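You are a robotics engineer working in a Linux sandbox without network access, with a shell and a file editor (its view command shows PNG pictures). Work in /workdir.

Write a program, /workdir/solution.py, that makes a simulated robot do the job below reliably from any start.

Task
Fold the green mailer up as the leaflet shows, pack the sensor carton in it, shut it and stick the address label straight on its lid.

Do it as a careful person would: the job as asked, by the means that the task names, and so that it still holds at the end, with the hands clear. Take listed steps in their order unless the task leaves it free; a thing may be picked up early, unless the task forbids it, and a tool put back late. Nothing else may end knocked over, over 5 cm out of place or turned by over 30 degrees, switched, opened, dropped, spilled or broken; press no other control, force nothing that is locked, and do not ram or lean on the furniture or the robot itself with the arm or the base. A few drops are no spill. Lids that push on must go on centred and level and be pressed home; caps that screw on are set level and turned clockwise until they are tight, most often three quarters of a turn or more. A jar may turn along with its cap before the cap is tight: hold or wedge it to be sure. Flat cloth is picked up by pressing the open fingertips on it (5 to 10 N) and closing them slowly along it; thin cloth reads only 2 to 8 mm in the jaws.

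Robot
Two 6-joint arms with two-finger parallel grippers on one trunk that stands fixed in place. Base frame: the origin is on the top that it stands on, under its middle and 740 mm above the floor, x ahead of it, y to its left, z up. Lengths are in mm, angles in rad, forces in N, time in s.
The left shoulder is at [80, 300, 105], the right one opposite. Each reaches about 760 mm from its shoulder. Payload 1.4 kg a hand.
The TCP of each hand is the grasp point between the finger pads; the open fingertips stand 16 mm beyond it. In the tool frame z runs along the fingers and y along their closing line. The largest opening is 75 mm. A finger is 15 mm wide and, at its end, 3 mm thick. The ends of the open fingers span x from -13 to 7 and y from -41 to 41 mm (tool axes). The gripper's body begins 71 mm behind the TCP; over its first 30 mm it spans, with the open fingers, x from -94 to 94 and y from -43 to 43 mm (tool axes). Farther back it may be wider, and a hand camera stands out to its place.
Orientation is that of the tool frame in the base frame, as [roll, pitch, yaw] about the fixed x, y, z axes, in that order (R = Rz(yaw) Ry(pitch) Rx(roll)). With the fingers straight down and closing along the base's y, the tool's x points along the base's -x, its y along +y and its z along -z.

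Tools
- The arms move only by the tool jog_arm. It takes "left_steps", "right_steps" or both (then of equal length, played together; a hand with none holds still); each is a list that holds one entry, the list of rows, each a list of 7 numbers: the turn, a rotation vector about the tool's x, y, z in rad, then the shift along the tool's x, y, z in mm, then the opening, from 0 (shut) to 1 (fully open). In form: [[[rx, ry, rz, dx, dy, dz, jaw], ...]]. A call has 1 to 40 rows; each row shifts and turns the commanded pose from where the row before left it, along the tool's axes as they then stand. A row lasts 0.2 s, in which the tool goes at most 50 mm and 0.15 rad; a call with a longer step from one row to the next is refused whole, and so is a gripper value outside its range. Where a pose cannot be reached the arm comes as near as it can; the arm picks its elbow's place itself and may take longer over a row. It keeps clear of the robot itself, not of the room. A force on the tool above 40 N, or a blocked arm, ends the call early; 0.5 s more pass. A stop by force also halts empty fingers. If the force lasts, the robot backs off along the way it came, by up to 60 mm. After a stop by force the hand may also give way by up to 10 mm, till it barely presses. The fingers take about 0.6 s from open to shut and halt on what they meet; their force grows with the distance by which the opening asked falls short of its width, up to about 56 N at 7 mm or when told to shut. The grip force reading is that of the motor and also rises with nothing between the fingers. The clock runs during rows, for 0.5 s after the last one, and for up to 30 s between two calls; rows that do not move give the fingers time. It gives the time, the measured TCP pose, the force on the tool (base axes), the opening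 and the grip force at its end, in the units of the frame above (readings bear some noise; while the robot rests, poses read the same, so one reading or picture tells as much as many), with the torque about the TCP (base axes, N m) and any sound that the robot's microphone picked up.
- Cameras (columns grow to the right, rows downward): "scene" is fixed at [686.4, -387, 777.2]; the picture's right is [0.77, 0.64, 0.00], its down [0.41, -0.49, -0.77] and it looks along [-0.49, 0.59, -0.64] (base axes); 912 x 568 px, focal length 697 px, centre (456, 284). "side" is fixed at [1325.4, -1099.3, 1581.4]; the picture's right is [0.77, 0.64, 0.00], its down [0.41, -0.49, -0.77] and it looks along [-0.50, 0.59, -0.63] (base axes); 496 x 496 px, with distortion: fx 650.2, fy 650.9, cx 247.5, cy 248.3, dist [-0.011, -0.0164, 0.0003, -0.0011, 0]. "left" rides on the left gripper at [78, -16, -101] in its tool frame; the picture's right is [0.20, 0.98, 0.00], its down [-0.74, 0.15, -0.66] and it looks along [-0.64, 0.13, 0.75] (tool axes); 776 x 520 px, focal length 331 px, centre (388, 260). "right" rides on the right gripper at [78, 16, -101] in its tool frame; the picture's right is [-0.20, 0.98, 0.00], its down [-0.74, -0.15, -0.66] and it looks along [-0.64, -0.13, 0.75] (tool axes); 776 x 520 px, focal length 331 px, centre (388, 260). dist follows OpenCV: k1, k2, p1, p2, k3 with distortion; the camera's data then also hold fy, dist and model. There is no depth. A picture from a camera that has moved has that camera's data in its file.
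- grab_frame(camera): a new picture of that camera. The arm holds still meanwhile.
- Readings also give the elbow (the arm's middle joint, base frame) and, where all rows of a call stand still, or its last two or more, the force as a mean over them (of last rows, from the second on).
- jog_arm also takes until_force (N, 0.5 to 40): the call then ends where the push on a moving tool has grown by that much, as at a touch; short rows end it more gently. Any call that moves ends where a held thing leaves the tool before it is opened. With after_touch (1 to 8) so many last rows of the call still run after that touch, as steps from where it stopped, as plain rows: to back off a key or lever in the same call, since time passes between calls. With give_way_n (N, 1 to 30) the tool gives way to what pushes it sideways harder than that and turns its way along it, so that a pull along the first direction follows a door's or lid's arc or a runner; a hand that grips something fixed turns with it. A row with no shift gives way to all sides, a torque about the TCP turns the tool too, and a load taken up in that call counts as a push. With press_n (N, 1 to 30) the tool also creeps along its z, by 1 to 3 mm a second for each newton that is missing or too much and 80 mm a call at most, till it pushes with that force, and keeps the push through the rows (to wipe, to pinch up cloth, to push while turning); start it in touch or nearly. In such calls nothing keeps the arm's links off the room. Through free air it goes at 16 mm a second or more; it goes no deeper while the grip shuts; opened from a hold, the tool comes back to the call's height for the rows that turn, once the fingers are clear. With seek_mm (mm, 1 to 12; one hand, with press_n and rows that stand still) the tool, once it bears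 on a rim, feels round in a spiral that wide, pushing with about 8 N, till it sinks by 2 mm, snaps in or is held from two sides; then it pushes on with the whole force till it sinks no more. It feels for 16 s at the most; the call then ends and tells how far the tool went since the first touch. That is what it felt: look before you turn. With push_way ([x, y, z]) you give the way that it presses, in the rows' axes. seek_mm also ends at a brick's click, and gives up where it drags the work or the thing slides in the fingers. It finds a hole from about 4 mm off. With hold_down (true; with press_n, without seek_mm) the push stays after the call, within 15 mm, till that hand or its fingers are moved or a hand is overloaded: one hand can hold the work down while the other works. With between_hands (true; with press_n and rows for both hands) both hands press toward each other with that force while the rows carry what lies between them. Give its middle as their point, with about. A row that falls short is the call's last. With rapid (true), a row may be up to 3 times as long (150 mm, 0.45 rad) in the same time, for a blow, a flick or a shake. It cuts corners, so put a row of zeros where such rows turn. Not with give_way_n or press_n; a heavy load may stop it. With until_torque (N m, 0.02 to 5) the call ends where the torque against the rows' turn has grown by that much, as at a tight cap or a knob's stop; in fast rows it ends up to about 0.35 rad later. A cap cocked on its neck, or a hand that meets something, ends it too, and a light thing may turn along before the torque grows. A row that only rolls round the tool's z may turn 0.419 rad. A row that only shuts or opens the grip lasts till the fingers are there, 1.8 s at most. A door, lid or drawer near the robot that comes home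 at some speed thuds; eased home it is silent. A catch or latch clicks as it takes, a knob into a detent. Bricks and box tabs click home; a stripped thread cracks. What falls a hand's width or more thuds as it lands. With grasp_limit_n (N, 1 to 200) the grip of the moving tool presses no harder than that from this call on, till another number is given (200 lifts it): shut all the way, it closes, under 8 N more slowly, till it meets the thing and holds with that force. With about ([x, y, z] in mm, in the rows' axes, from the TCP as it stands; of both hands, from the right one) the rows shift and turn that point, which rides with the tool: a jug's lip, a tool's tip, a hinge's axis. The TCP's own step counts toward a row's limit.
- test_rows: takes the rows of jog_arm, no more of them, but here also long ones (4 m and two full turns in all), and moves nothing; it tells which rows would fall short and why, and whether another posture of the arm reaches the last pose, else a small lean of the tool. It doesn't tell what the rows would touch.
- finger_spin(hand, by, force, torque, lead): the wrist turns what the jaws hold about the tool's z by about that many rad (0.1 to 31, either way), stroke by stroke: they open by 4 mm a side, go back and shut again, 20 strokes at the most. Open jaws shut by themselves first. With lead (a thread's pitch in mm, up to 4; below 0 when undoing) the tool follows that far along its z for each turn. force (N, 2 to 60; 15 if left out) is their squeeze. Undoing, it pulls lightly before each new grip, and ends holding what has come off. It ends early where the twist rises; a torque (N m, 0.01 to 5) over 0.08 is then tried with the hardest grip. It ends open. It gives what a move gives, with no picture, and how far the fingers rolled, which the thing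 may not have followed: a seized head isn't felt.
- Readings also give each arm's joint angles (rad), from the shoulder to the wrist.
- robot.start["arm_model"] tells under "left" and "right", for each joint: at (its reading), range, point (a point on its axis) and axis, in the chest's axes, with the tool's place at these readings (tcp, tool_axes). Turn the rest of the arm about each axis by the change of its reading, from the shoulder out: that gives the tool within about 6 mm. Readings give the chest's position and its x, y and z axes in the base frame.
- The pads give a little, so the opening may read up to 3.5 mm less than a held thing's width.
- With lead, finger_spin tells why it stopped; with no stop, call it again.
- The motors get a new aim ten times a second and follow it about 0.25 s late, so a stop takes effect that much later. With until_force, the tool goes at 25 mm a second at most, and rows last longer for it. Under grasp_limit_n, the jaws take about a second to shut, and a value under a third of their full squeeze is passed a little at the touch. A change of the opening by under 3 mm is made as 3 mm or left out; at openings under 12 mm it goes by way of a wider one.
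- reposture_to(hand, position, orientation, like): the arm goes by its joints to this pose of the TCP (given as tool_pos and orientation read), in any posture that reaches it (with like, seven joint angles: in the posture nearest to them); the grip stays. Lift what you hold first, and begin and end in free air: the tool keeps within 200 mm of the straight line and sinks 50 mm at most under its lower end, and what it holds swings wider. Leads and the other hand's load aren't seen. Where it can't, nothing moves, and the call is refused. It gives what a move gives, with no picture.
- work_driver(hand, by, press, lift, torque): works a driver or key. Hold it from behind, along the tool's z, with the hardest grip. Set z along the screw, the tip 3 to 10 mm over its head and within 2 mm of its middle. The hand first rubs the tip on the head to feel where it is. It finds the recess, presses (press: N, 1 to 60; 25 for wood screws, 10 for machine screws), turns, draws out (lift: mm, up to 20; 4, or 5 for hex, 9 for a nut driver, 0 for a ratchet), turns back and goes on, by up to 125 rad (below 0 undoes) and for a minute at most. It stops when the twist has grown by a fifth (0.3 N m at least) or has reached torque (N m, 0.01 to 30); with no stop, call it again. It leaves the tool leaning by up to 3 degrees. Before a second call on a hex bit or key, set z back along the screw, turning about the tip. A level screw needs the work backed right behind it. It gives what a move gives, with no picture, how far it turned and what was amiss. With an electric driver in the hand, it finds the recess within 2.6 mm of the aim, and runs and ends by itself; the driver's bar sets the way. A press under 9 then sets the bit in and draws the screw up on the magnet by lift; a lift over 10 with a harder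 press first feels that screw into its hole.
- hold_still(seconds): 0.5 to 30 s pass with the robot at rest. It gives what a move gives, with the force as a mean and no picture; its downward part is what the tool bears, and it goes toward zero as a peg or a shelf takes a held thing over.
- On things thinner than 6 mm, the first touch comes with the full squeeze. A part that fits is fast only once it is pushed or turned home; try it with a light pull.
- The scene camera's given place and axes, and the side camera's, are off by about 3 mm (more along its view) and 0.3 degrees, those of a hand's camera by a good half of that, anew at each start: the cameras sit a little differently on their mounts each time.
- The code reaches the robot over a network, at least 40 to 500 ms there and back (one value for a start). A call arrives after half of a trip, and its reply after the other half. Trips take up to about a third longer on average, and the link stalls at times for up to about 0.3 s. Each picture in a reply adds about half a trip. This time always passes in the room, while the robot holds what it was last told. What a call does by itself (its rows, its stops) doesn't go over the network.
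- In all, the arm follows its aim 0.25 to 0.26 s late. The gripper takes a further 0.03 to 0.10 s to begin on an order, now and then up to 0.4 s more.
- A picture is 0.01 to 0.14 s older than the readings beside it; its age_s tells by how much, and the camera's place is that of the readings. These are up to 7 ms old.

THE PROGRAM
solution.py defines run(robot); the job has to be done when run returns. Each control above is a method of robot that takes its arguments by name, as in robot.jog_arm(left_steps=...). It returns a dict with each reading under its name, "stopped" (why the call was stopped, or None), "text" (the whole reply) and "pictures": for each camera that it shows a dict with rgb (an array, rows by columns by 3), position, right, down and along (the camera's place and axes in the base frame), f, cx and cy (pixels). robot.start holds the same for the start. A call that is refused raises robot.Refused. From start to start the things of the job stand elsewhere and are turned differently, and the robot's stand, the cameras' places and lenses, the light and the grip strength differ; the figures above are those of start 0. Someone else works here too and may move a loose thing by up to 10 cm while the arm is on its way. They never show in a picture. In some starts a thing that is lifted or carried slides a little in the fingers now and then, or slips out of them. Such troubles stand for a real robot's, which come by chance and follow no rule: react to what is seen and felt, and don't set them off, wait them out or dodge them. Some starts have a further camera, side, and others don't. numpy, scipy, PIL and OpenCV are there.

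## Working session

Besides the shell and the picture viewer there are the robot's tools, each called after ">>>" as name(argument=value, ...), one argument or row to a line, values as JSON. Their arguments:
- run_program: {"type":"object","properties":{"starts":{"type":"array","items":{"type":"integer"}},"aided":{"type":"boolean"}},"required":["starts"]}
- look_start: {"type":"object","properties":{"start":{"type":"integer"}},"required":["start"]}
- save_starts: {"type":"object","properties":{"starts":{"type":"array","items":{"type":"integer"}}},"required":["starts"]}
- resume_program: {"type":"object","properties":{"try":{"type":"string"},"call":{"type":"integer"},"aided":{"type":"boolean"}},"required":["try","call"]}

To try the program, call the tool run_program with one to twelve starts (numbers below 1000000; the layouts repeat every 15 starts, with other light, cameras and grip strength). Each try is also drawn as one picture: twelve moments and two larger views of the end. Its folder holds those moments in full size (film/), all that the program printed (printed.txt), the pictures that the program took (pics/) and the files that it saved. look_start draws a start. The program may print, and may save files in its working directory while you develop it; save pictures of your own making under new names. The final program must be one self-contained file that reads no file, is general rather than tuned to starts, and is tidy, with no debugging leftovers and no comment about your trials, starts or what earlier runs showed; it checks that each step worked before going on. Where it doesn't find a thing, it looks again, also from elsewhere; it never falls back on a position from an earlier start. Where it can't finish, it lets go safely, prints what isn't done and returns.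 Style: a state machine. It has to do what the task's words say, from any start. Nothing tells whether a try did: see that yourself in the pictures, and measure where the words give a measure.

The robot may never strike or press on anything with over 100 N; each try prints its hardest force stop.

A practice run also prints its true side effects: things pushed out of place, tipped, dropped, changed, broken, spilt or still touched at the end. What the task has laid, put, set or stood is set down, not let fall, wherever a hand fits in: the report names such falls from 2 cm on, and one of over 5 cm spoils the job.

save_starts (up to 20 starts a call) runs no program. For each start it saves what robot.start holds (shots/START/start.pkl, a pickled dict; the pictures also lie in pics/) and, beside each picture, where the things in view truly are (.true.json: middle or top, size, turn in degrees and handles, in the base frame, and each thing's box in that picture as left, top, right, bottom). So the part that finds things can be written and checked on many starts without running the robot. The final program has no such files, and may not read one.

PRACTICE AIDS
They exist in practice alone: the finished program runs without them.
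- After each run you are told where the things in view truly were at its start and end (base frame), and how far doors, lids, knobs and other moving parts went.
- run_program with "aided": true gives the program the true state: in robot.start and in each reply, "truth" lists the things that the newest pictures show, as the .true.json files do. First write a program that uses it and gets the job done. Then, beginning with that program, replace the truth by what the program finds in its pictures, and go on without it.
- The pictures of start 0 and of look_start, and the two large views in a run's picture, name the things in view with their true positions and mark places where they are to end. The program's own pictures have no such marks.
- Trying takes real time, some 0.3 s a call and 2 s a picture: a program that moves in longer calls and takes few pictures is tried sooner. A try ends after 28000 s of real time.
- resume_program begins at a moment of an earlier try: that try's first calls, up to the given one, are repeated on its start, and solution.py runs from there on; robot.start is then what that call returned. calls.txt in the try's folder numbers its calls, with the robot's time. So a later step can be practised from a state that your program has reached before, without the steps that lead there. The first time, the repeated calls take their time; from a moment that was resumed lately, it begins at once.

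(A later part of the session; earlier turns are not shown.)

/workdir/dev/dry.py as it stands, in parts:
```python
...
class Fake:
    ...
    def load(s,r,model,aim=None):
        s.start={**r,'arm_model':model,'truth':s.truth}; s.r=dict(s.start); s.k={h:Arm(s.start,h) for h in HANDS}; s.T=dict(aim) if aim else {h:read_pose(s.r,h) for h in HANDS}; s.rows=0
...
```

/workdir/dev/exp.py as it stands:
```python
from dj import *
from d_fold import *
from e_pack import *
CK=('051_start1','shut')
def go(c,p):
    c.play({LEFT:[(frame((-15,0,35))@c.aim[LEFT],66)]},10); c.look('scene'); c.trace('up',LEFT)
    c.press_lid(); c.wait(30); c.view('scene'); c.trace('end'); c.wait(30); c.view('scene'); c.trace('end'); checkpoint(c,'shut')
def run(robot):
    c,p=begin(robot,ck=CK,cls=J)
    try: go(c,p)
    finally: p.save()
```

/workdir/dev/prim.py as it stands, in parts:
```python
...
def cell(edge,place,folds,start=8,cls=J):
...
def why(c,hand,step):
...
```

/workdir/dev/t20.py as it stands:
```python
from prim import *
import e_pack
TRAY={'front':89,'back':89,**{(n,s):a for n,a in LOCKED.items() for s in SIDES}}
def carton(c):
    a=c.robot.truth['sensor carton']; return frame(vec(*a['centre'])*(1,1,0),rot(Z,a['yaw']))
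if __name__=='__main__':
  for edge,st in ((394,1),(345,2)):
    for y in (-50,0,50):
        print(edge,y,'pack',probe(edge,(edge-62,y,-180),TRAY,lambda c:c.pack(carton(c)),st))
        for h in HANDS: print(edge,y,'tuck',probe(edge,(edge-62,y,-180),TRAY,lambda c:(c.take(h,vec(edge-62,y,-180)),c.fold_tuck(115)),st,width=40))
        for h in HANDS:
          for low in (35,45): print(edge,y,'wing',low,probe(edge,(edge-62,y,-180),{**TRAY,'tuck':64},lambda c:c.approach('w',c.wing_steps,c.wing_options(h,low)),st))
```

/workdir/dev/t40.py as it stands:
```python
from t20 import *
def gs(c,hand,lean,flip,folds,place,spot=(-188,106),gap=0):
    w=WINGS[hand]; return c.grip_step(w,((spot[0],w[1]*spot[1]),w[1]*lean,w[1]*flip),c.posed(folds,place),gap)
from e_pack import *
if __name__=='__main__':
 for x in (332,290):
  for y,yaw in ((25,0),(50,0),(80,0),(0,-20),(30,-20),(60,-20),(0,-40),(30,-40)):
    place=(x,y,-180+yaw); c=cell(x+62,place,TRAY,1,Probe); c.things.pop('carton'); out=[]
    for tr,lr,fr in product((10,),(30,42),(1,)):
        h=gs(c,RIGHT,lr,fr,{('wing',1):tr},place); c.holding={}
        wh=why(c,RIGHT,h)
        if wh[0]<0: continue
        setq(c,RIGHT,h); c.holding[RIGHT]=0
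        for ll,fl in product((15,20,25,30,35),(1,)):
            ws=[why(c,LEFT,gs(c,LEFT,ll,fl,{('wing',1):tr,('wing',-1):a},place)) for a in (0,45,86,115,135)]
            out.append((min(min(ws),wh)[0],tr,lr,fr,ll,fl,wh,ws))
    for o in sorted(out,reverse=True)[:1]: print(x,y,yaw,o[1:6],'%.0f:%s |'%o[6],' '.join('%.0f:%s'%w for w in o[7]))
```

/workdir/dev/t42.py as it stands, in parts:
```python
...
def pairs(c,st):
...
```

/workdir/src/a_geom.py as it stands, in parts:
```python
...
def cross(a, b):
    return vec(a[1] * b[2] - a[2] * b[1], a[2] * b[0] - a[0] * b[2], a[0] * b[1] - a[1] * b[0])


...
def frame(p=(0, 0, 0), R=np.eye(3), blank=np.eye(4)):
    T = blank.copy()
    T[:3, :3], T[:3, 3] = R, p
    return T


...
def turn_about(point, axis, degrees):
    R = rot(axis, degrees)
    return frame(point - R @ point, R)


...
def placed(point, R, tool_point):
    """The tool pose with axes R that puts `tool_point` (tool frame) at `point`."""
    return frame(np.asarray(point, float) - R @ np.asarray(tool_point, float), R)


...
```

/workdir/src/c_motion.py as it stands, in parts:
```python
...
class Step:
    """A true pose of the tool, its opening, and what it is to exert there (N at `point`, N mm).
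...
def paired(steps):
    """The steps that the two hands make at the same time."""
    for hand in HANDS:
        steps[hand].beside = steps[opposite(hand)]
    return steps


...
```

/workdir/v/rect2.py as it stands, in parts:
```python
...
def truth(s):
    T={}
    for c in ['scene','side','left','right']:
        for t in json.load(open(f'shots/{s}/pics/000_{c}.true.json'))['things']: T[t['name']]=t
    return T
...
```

>>> resume_program(
  try="051_start1",
  call=368,
  aided=true,
)

```text
start 1: the program ran to its end; ended at 982 s after 16 calls; force stops 0; side effects: none; picture: runs/052_start1/film.png
truly, at the start (base frame, mm): green mailer middle [199.0, 242.0, 2.0], turned 103.0 degrees; sensor carton middle [136.0, -116.0, 16.0], turned 91.0 degrees; green mailer inside top [195.0, 241.0, 3.0], turned 103.0 degrees; address label middle [124.0, 554.0, 75.0], turned 91.0 degrees; green mailer front wall middle [282.0, 262.0, 2.0], turned to 0.0 degrees (shut 90.0, open 0.0); green mailer right front ear middle [256.0, 368.0, 2.0], turned to -0.0 degrees (shut 90.0, open 0.0); green mailer left front ear middle [307.0, 154.0, 2.0], turned to -0.0 degrees (shut 90.0, open 0.0); green mailer right outer wall middle [172.0, 356.0, 2.0], turned to -0.0 degrees (shut 90.0, open 0.0); green mailer left outer wall middle [226.0, 127.0, 2.0], turned to -0.0 degrees (shut 90.0, open 0.0); green mailer right wall top middle [164.0, 388.0, 2.0], turned to 0.0 degrees (shut 90.0, open 0.0); green mailer left wall top middle [234.0, 96.0, 2.0], turned to 0.0 degrees (shut 90.0, open 0.0); green mailer right inner wall middle [157.0, 418.0, 2.0], turned to 0.0 degrees (shut 90.0, open 0.0); green mailer left inner wall middle [241.0, 65.0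, 2.0], turned to 0.0 degrees (shut 90.0, open 0.0); green mailer back wall middle [116.0, 222.0, 2.0], turned to -0.0 degrees (shut 90.0, open 0.0); green mailer right back ear middle [92.0, 329.0, 2.0], turned to 0.0 degrees (shut 90.0, open 0.0); green mailer left back ear middle [143.0, 115.0, 2.0], turned to 0.0 degrees (shut 90.0, open 0.0)
truly, at the end (base frame, mm): green mailer middle [307.0, 42.0, 2.0], turned -85.0 degrees; sensor carton middle [304.0, 45.0, 19.0], turned 94.0 degrees; address label middle [124.0, 554.0, 75.0], turned 91.0 degrees; green mailer lid middle [308.0, 42.0, 57.0], turned to 91.1 degrees (shut 90.0, open 0.0); green mailer front wall middle [251.0, 37.0, 30.0], turned to 89.1 degrees (shut 90.0, open 0.0); green mailer tuck flap middle [254.0, 37.0, 29.0], turned to 88.8 degrees (shut 90.0, open 0.0); green mailer left wall top middle [300.0, 127.0, 59.0], turned to 93.7 degrees (shut 90.0, open 0.0); green mailer right wall top middle [315.0, -43.0, 59.0], turned to 93.3 degrees (shut 90.0, open 0.0); green mailer left lid wing middle [301.0, 119.0, 36.0], turned to 88.9 degrees (shut 90.0, open 0.0); green mailer right lid wing middle [315.0, -35.0, 36.0], turned to 88.8 degrees (shut 90.0, open 0.0); green mailer left inner wall middle [300.0, 123.0, 31.0], turned to 85.5 degrees (shut 90.0, open 0.0); green mailer right front ear middle [283.0, -46.0, 30.0], turned to 89.5 degrees (shut 90.0, open 0.0); green mailer left outer wall middle [299.0, 130.0, 31.0], turned to 89.5 degrees (shut 90.0, open 0.0); green mailer right inner wall middle [315.0, -39.0, 31.0], turned to 86.1 degrees (shut 90.0, open 0.0); green mailer back wall middle [363.0, 47.0, 31.0], turned to 91.3 degrees (shut 90.0, open 0.0); green mailer right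 outer wall middle [316.0, -46.0, 31.0], turned to 89.5 degrees (shut 90.0, open 0.0)
truly, parts that move: green mailer front wall turns from 90 (shut) to 0 (open) degrees: 0 at the start, 0 to 89.5 on the way, 89.1 at the end; green mailer right front ear turns from 90 (shut) to 0 (open) degrees: -0 at the start, -0 to 90.5 on the way, 89.5 at the end; green mailer left front ear turns from 90 (shut) to 0 (open) degrees: -0 at the start, -0 to 89.5 on the way, 89.5 at the end; green mailer right outer wall turns from 90 (shut) to 0 (open) degrees: -0 at the start, -0 to 90.6 on the way, 89.5 at the end; green mailer left outer wall turns from 90 (shut) to 0 (open) degrees: -0 at the start, -0 to 89.6 on the way, 89.5 at the end; green mailer right wall top turns from 90 (shut) to 0 (open) degrees: 0 at the start, 0 to 95.5 on the way, 93.3 at the end; green mailer left wall top turns from 90 (shut) to 0 (open) degrees: 0 at the start, 0 to 95.4 on the way, 93.7 at the end; green mailer right inner wall turns from 90 (shut) to 0 (open) degrees: 0 at the start, 0 to 86.1 on the way, 86.1 at the end
   look 0 s [ 0 18] err [0. 0. 0.]
  up l [ 38.5 -29.2 135.1] F[ 1.  0. -1.] gap 66.7/0 LI=70 w-=88 w+=88 TU=103 | [ 308.   42. -175.] 0 c370
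   look 1 l [52 57] err [1.3 0.8 0.4]
  press the lid home (0,70,-180) l [ 18.5  -4.2 120.7] F[1. 0. 0.] gap 0.0/42 LI=69 w-=88 w+=88 TU=103 | [ 308.   42. -175.] 0 c374
  down l [31.1 -7.9 61.4] F[ 1. -1.  8.] gap 0.0/43 LI=91 w-=89 w+=89 TU=89 | [ 308.   42. -175.] 0 c375
  pressed l [31.2 -8.8 60.2] F[-1.  2. 16.] gap 0.0/42 LI=91 w-=89 w+=89 TU=89 | [ 308.   42. -175.] 0 c376
  off l [33.3 -4.7 93.9] F[ 0.  1. -0.] gap 0.0/42 LI=91 w-=89 w+=89 TU=89 | [ 307.   42. -175.] 0 c378
   look 2 sl [31 54] err [ 1.  -0.3  0.4] LI-3 TU+3
  end LI=91 w-=89 w+=89 TU=89 | [ 307.   42. -175.] 0 c382
  end LI=91 w-=89 w+=89 TU=89 | [ 307.   42. -175.] 0 c384
CHECKPOINT shut 384
```

```bash
cd /workdir/dev; cat > t44.py <<'E'
from t42 import *
from t40 import gs
for x,e in ((332,394),(300,345)):
  c=cell(e,(x,0,-180),TRAY,1,Probe); c.things.pop('carton'); res=[]
  for y,yaw,ll,lr,spot in product((25,),(-15,-28),(22,28,34),(15,25,35),((-188,108),(-194,111))):
        folds={'lid':0,'tuck':-8,('wing',-1):144,('wing',1):0}; pl=(x,y,-180+yaw)
        st=paired({LEFT:gs(c,LEFT,ll,1,folds,pl,spot),RIGHT:gs(c,RIGHT,lr,1,folds,pl)}); r=pairs(c,st)
        f0={('wing',-1):0,('wing',1):0}; w0=why(c,RIGHT,gs(c,RIGHT,lr,1,f0,(x,0,-180),gap=24)); w1=why(c,RIGHT,gs(c,RIGHT,lr,1,f0,(x,25,-180),gap=24))
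        if r and min(r[1:])>2:
            w=why(c,LEFT,st[LEFT]); res.append((min(w[0]+5,(r[0][0][0]-24)/2,*r[1:]),(y,yaw,ll,lr,spot),r,w,w0,w1))
  res.sort(reverse=True)
  for r in res[:7]: print(x,r[1],'%.0f:%s'%r[2][0][0],'%.0f %.0f'%r[2][1:],'%.0f:%s'%r[3],'| %.0f:%s'%r[4],'%.0f:%s'%r[5])
E
python3 t44.py
```

```text
332 (25, -28, 28, 25, (-194, 111)) 37:l.motor/rail 24 16 2:rail/TU | 21:j4 22:j4
332 (25, -28, 22, 25, (-188, 108)) 36:l.motor/rail 18 16 3:rail/TU | 21:j4 22:j4
332 (25, -28, 28, 15, (-194, 111)) 39:l.motor/rail 24 5 2:rail/TU | 11:j4 12:j4
332 (25, -28, 22, 15, (-188, 108)) 37:l.motor/rail 18 5 3:rail/TU | 11:j4 12:j4
332 (25, -28, 22, 15, (-194, 111)) 38:l.motor/rail 18 5 4:rail/TU | 11:j4 12:j4
332 (25, -28, 22, 25, (-194, 111)) 34:l.motor/rail 18 16 4:rail/TU | 21:j4 22:j4
332 (25, -28, 28, 25, (-188, 108)) 37:l.motor/rail 24 16 -1:rail/TU | 21:j4 22:j4
300 (25, -28, 28, 25, (-194, 111)) 37:l.motor/rail 18 11 2:rail/TU | 21:j4 23:j4
300 (25, -28, 22, 25, (-188, 108)) 34:r.rail/link2 18 11 3:rail/TU | 21:j4 23:j4
300 (25, -28, 22, 25, (-194, 111)) 33:r.rail/link3 18 11 4:rail/TU | 21:j4 23:j4
300 (25, -28, 28, 25, (-188, 108)) 37:l.motor/rail 20 11 -1:rail/TU | 21:j4 23:j4
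300 (25, -28, 34, 25, (-194, 111)) 32:l.motor/rootA 17 11 -1:rail/TU | 21:j4 23:j4
300 (25, -28, 34, 25, (-188, 108)) 32:l.motor/rail 19 11 -4:rail/TU | 21:j4 23:j4
300 (25, -28, 34, 35, (-194, 111)) 22:l.motor/rail 17 21 -1:rail/TU | 31:j3 33:j4
```

```bash
cd /workdir; ls v | head -60 | tr '\n' ' '; python3 - <<'E'
import json,glob
t=json.load(open(glob.glob('/workdir/shots/1/pics/*scene*.true.json')[0]))
t=t['things'] if isinstance(t,dict) else t
for x in t:
    if 'label' in x['name']: print(x)
for n in range(15):
    for f in glob.glob(f'/workdir/shots/{n}/pics/*.true.json'):
        t=json.load(open(f)); t=t['things'] if isinstance(t,dict) else t
        a=[x for x in t if x['name']=='address label']
        if a: print(n,f.split('_')[-1][:5],a[0]['centre'],a[0]['yaw'],end=' ; ')
    print()
E
```

```text
flat.png leaf.png m.png m0.png m1.png m2.png rect.py rect2.py {'name': 'address label', 'centre': [124.0, 554.0, 75.0], 'size': [62.0, 94.0, 0.0], 'yaw': 91.0, 'tilt': 0, 'foot_top_z': [74.0, 76.0], 'box': [564, 454, 679, 530]}
0 side. [138.0, 550.0, 75.0] 89.0 ; 0 scene [138.0, 550.0, 75.0] 89.0 ; 0 right [138.0, 550.0, 75.0] 89.0 ; 0 left. [138.0, 550.0, 75.0] 89.0 ; 
1 side. [124.0, 554.0, 75.0] 91.0 ; 1 scene [124.0, 554.0, 75.0] 91.0 ; 1 right [124.0, 554.0, 75.0] 91.0 ; 1 left. [124.0, 554.0, 75.0] 91.0 ; 
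2 side. [87.0, 586.0, 75.0] 90.0 ; 2 scene [87.0, 586.0, 75.0] 90.0 ; 2 right [87.0, 586.0, 75.0] 90.0 ; 2 left. [87.0, 586.0, 75.0] 90.0 ; 
3 side. [112.0, 565.0, 75.0] 91.0 ; 3 scene [112.0, 565.0, 75.0] 91.0 ; 3 right [112.0, 565.0, 75.0] 91.0 ; 3 left. [112.0, 565.0, 75.0] 91.0 ; 
4 side. [119.0, 564.0, 75.0] 90.0 ; 4 scene [119.0, 564.0, 75.0] 90.0 ; 4 right [119.0, 564.0, 75.0] 90.0 ; 4 left. [119.0, 564.0, 75.0] 90.0 ; 
5 side. [141.0, 542.0, 75.0] 90.0 ; 5 scene [141.0, 542.0, 75.0] 90.0 ; 5 right [141.0, 542.0, 75.0] 90.0 ; 5 left. [141.0, 542.0, 75.0] 90.0 ; 
6 side. [119.0, 547.0, 75.0] 91.0 ; 6 scene [119.0, 547.0, 75.0] 91.0 ; 6 right [119.0, 547.0, 75.0] 91.0 ; 6 left. [119.0, 547.0, 75.0] 91.0 ; 
7 side. [127.0, 544.0, 75.0] 91.0 ; 7 scene [127.0, 544.0, 75.0] 91.0 ; 7 right [127.0, 544.0, 75.0] 91.0 ; 7 left. [127.0, 544.0, 75.0] 91.0 ; 
8 side. [130.0, 556.0, 75.0] 89.0 ; 8 scene [130.0, 556.0, 75.0] 89.0 ; 8 right [130.0, 556.0, 75.0] 89.0 ; 8 left. [130.0, 556.0, 75.0] 89.0 ; 
9 side. [138.0, 549.0, 75.0] 89.0 ; 9 scene [138.0, 549.0, 75.0] 89.0 ; 9 right [138.0, 549.0, 75.0] 89.0 ; 9 left. [138.0, 549.0, 75.0] 89.0 ; 
10 side. [140.0, 551.0, 75.0] 89.0 ; 10 scene [140.0, 551.0, 75.0] 89.0 ; 10 right [140.0, 551.0, 75.0] 89.0 ; 10 left. [140.0, 551.0, 75.0] 89.0 ; 
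11 side. [84.0, 590.0, 75.0] 89.0 ; 11 scene [84.0, 590.0, 75.0] 89.0 ; 11 right [84.0, 590.0, 75.0] 89.0 ; 11 left. [84.0, 590.0, 75.0] 89.0 ; 
12 side. [129.0, 560.0, 75.0] 90.0 ; 12 scene [129.0, 560.0, 75.0] 90.0 ; 12 right [129.0, 560.0, 75.0] 90.0 ; 12 left. [129.0, 560.0, 75.0] 90.0 ; 
13 side. [129.0, 560.0, 75.0] 90.0 ; 13 scene [129.0, 560.0, 75.0] 90.0 ; 13 right [129.0, 560.0, 75.0] 90.0 ; 13 left. [129.0, 560.0, 75.0] 90.0 ; 
14 side. [131.0, 543.0, 75.0] 89.0 ; 14 scene [131.0, 543.0, 75.0] 89.0 ; 14 right [131.0, 543.0, 75.0] 89.0 ; 14 left. [131.0, 543.0, 75.0] 89.0 ; 
```

View /workdir/v/leaf.png

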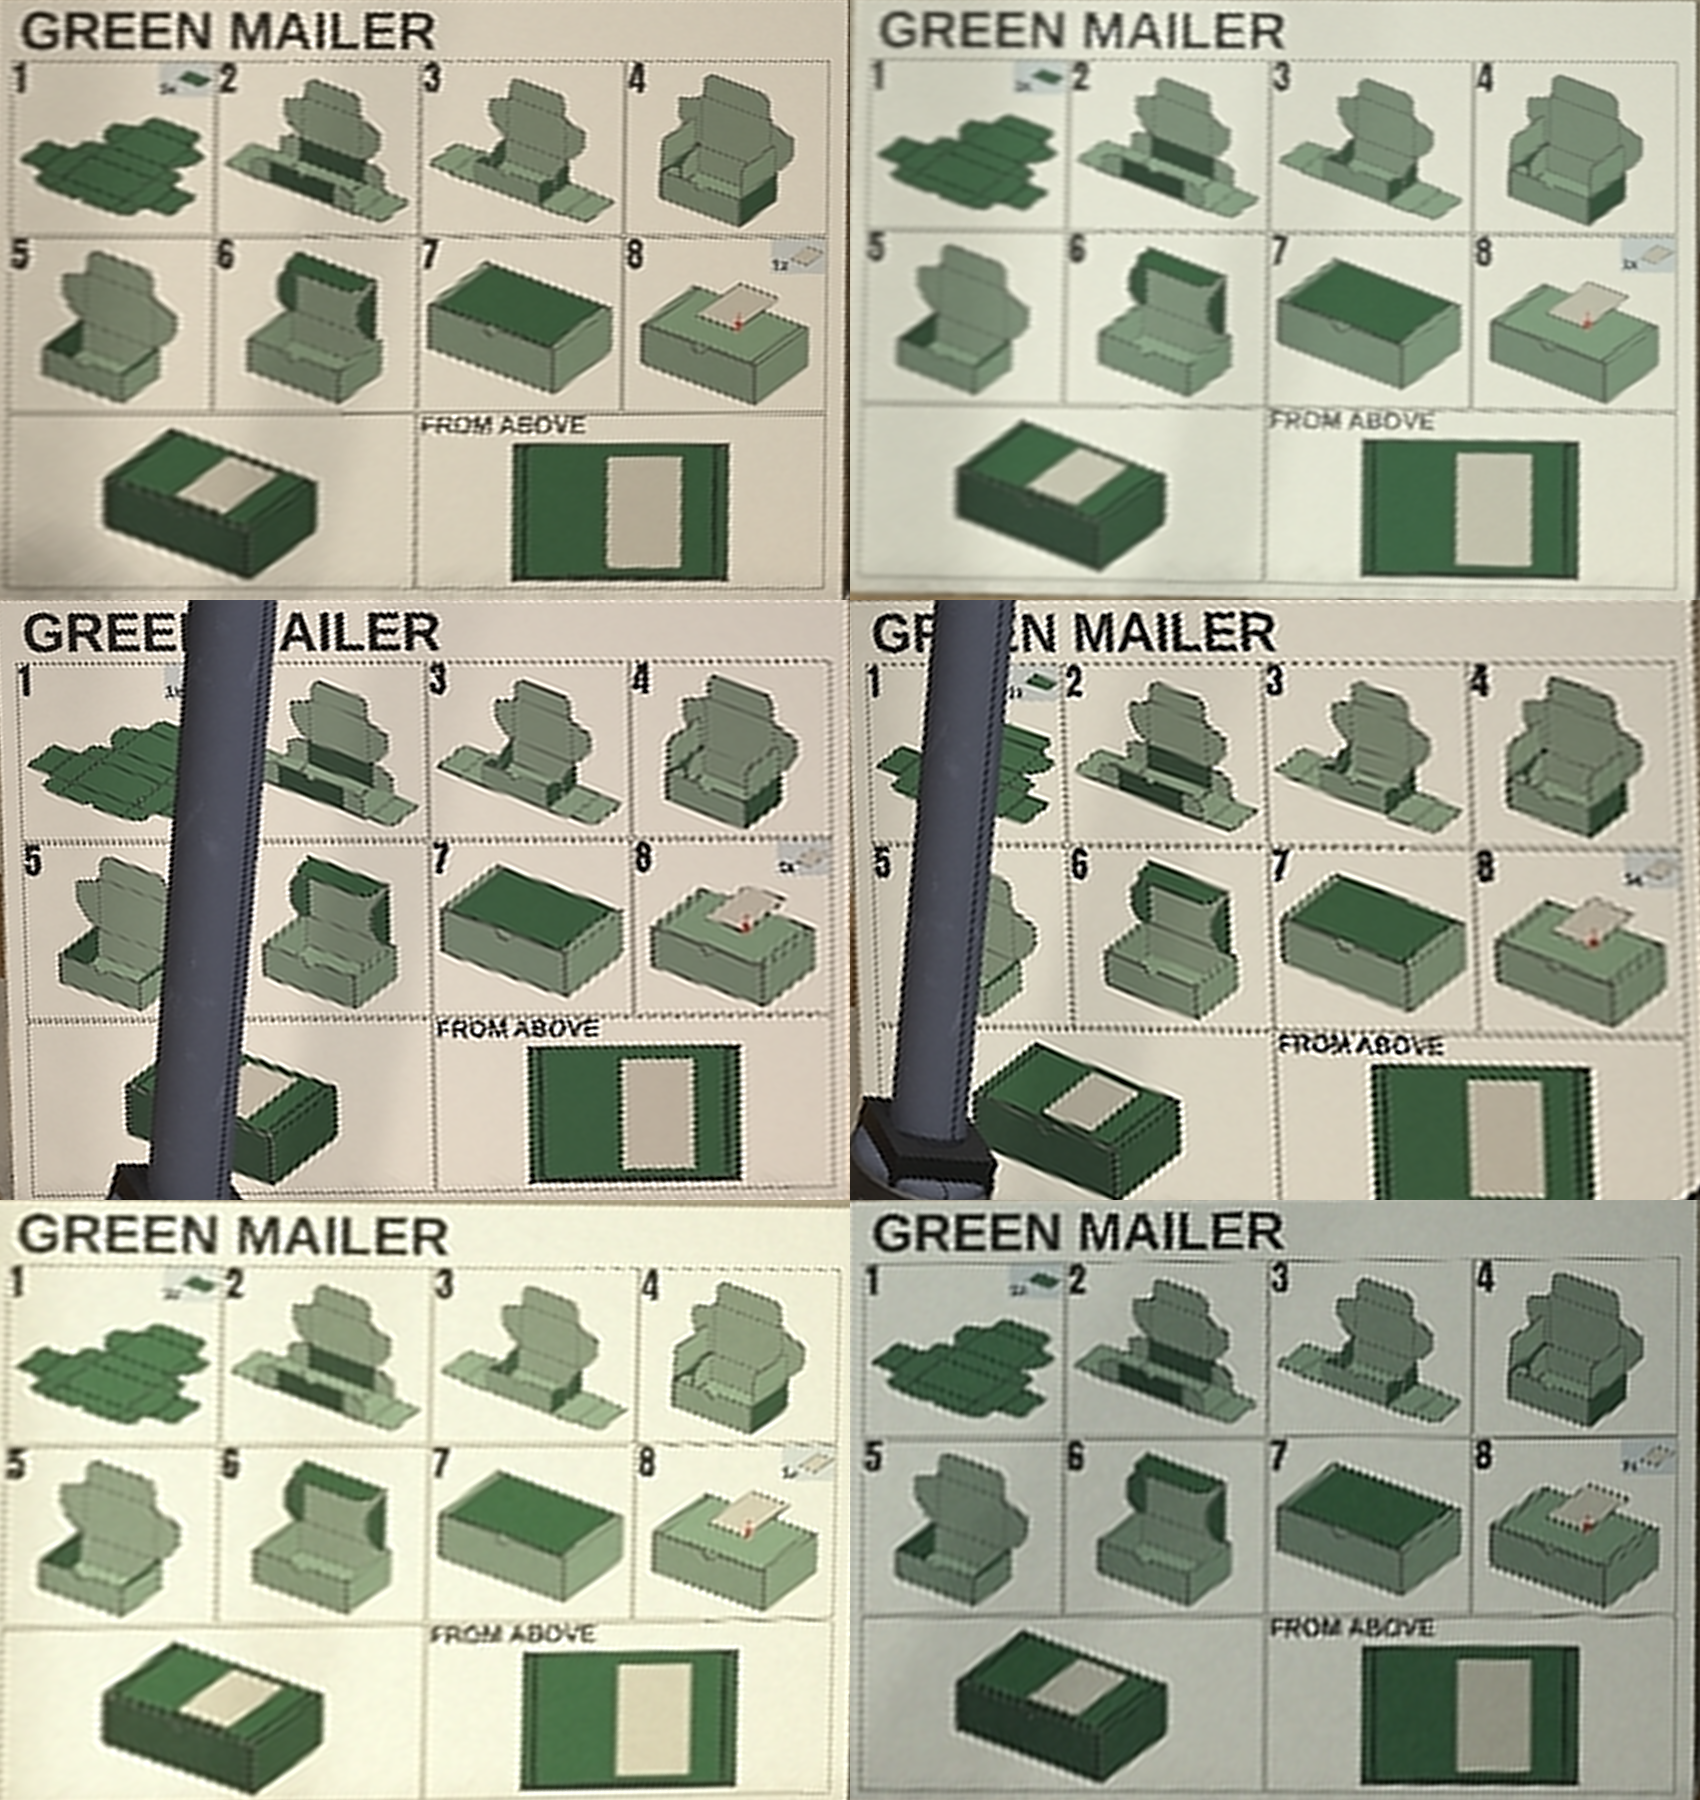

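View /workdir/runs/052_start1/film.png

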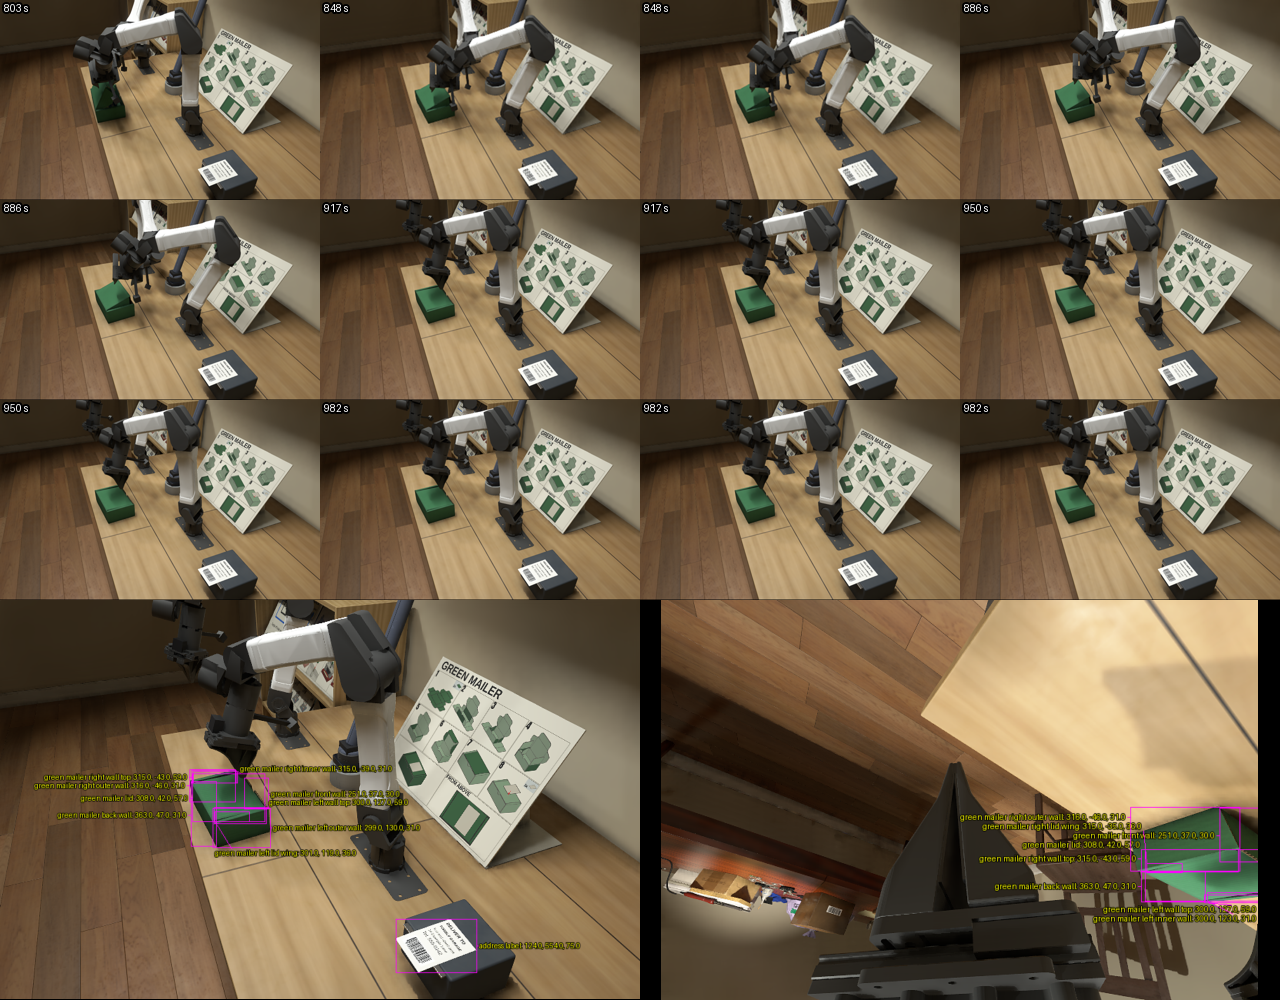

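```bash
cd /workdir/dev; cat > t45.py <<'E'
from t20 import *
def lab(c):
    b=c.robot.truth['address label']; return frame(b['centre'],rot(Z,b['yaw']-90))
def gripl(L,lean,bend,flip,across=0,depth=14,back=0,gap=0):
    along=vec(-cos(lean),sin(lean),0); closing=flip*Z
    T=L@turn_about(vec(20,0,0),Y,-bend)@placed((47-depth,across,0),np.array([cross(closing,along),closing,along]).T,TIP)
    return Step(T@frame(-back*Z),gap)
if __name__=='__main__':
  for st in (1,5,11):
    c=cell(394,(332,0,-180),{**TRAY,'lid':90,'tuck':90,('wing',1):89,('wing',-1):89},st,Probe); L=lab(c); print(st,L[:3,3],c.arms[LEFT].limits.round(2).tolist() if st==1 else '')
    for lean in (0,30,45,60,75,90):
        print(' lean',lean,end=': ')
        for bend in (0,20,40,60,80):
            print('%.0f:%s'%max(why(c,LEFT,gripl(L,lean,bend,f,-10,gap=16)) for f in SIDES),end='  ')
        print()
E
python3 t45.py
```

```text
1 [124. 554.  75.] [[-2.58, 3.02], [-0.9, 2.06], [0.35, 2.8], [-1.54, 1.54], [0.03, 3.11], [-2.06, 2.06]]
 lean 0: -37:j3  -25:j3  -12:j3  -0:j3  10:j3  
 lean 30: -23:j3  -6:j3  10:j3  25:j3  30:rootA/dispenser  
 lean 45: -15:j3  5:j5  22:j4  25:j2  18:j2  
 lean 60: -7:j3  5:j4  14:j4  10:j2  4:j2  
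 lean 75: -27:j3  -9:j2  -8:j2  -9:j2  -12:j2  
 lean 90: -48:j3  -35:j3  -26:j2  -28:j2  -30:j2  
5 [141. 542.  75.] 
 lean 0: -38:j3  -26:j3  -14:j3  -1:j3  10:j3  
 lean 30: -24:j3  -9:j3  6:j3  22:j3  30:rootA/dispenser  
 lean 45: -16:j3  2:j3  20:j3  26:rootA/dispenser  19:j2  
 lean 60: -8:j3  7:j4  14:j4  12:j2  5:j2  
 lean 75: -25:j3  -3:j2  -3:j2  -6:j2  -10:j2  
 lean 90: -43:j3  -32:j3  -24:j2  -26:j2  -29:j2  
11 [ 84. 590.  75.] 
 lean 0: -35:j3  -20:j3  -8:j3  4:j3  11:j3  
 lean 30: -19:j3  6:j3  27:j3  30:rootA/dispenser  30:rootA/dispenser  
 lean 45: -11:j3  9:j4  23:j2  19:j2  17:j2  
 lean 60: -21:j3  -0:j2  2:j2  2:j2  1:j2  
 lean 75: -35:j3  -18:j2  -16:j2  -15:j2  -15:j2  
 lean 90: -63:j3  -48:j3  -29:j2  -30:j2  -31:j2  
```

```bash
cd /workdir; ls; wc -l src/*.py dev/exp.py dev/h.py dev/dj.py dev/dry.py dev/prim.py; ls runs | tail -8
```

```text
dev
pics
runs
shots
solution.py
src
start0
v
   331 src/a_geom.py
   315 src/b_vision.py
   349 src/c_motion.py
   543 src/d_fold.py
   229 src/e_pack.py
    11 dev/exp.py
    63 dev/h.py
    34 dev/dj.py
    31 dev/dry.py
    77 dev/prim.py
  1983 total
045_start1
046_start1
047_start1
048_start1
049_start1
050_start1
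051_start1
052_start1
```

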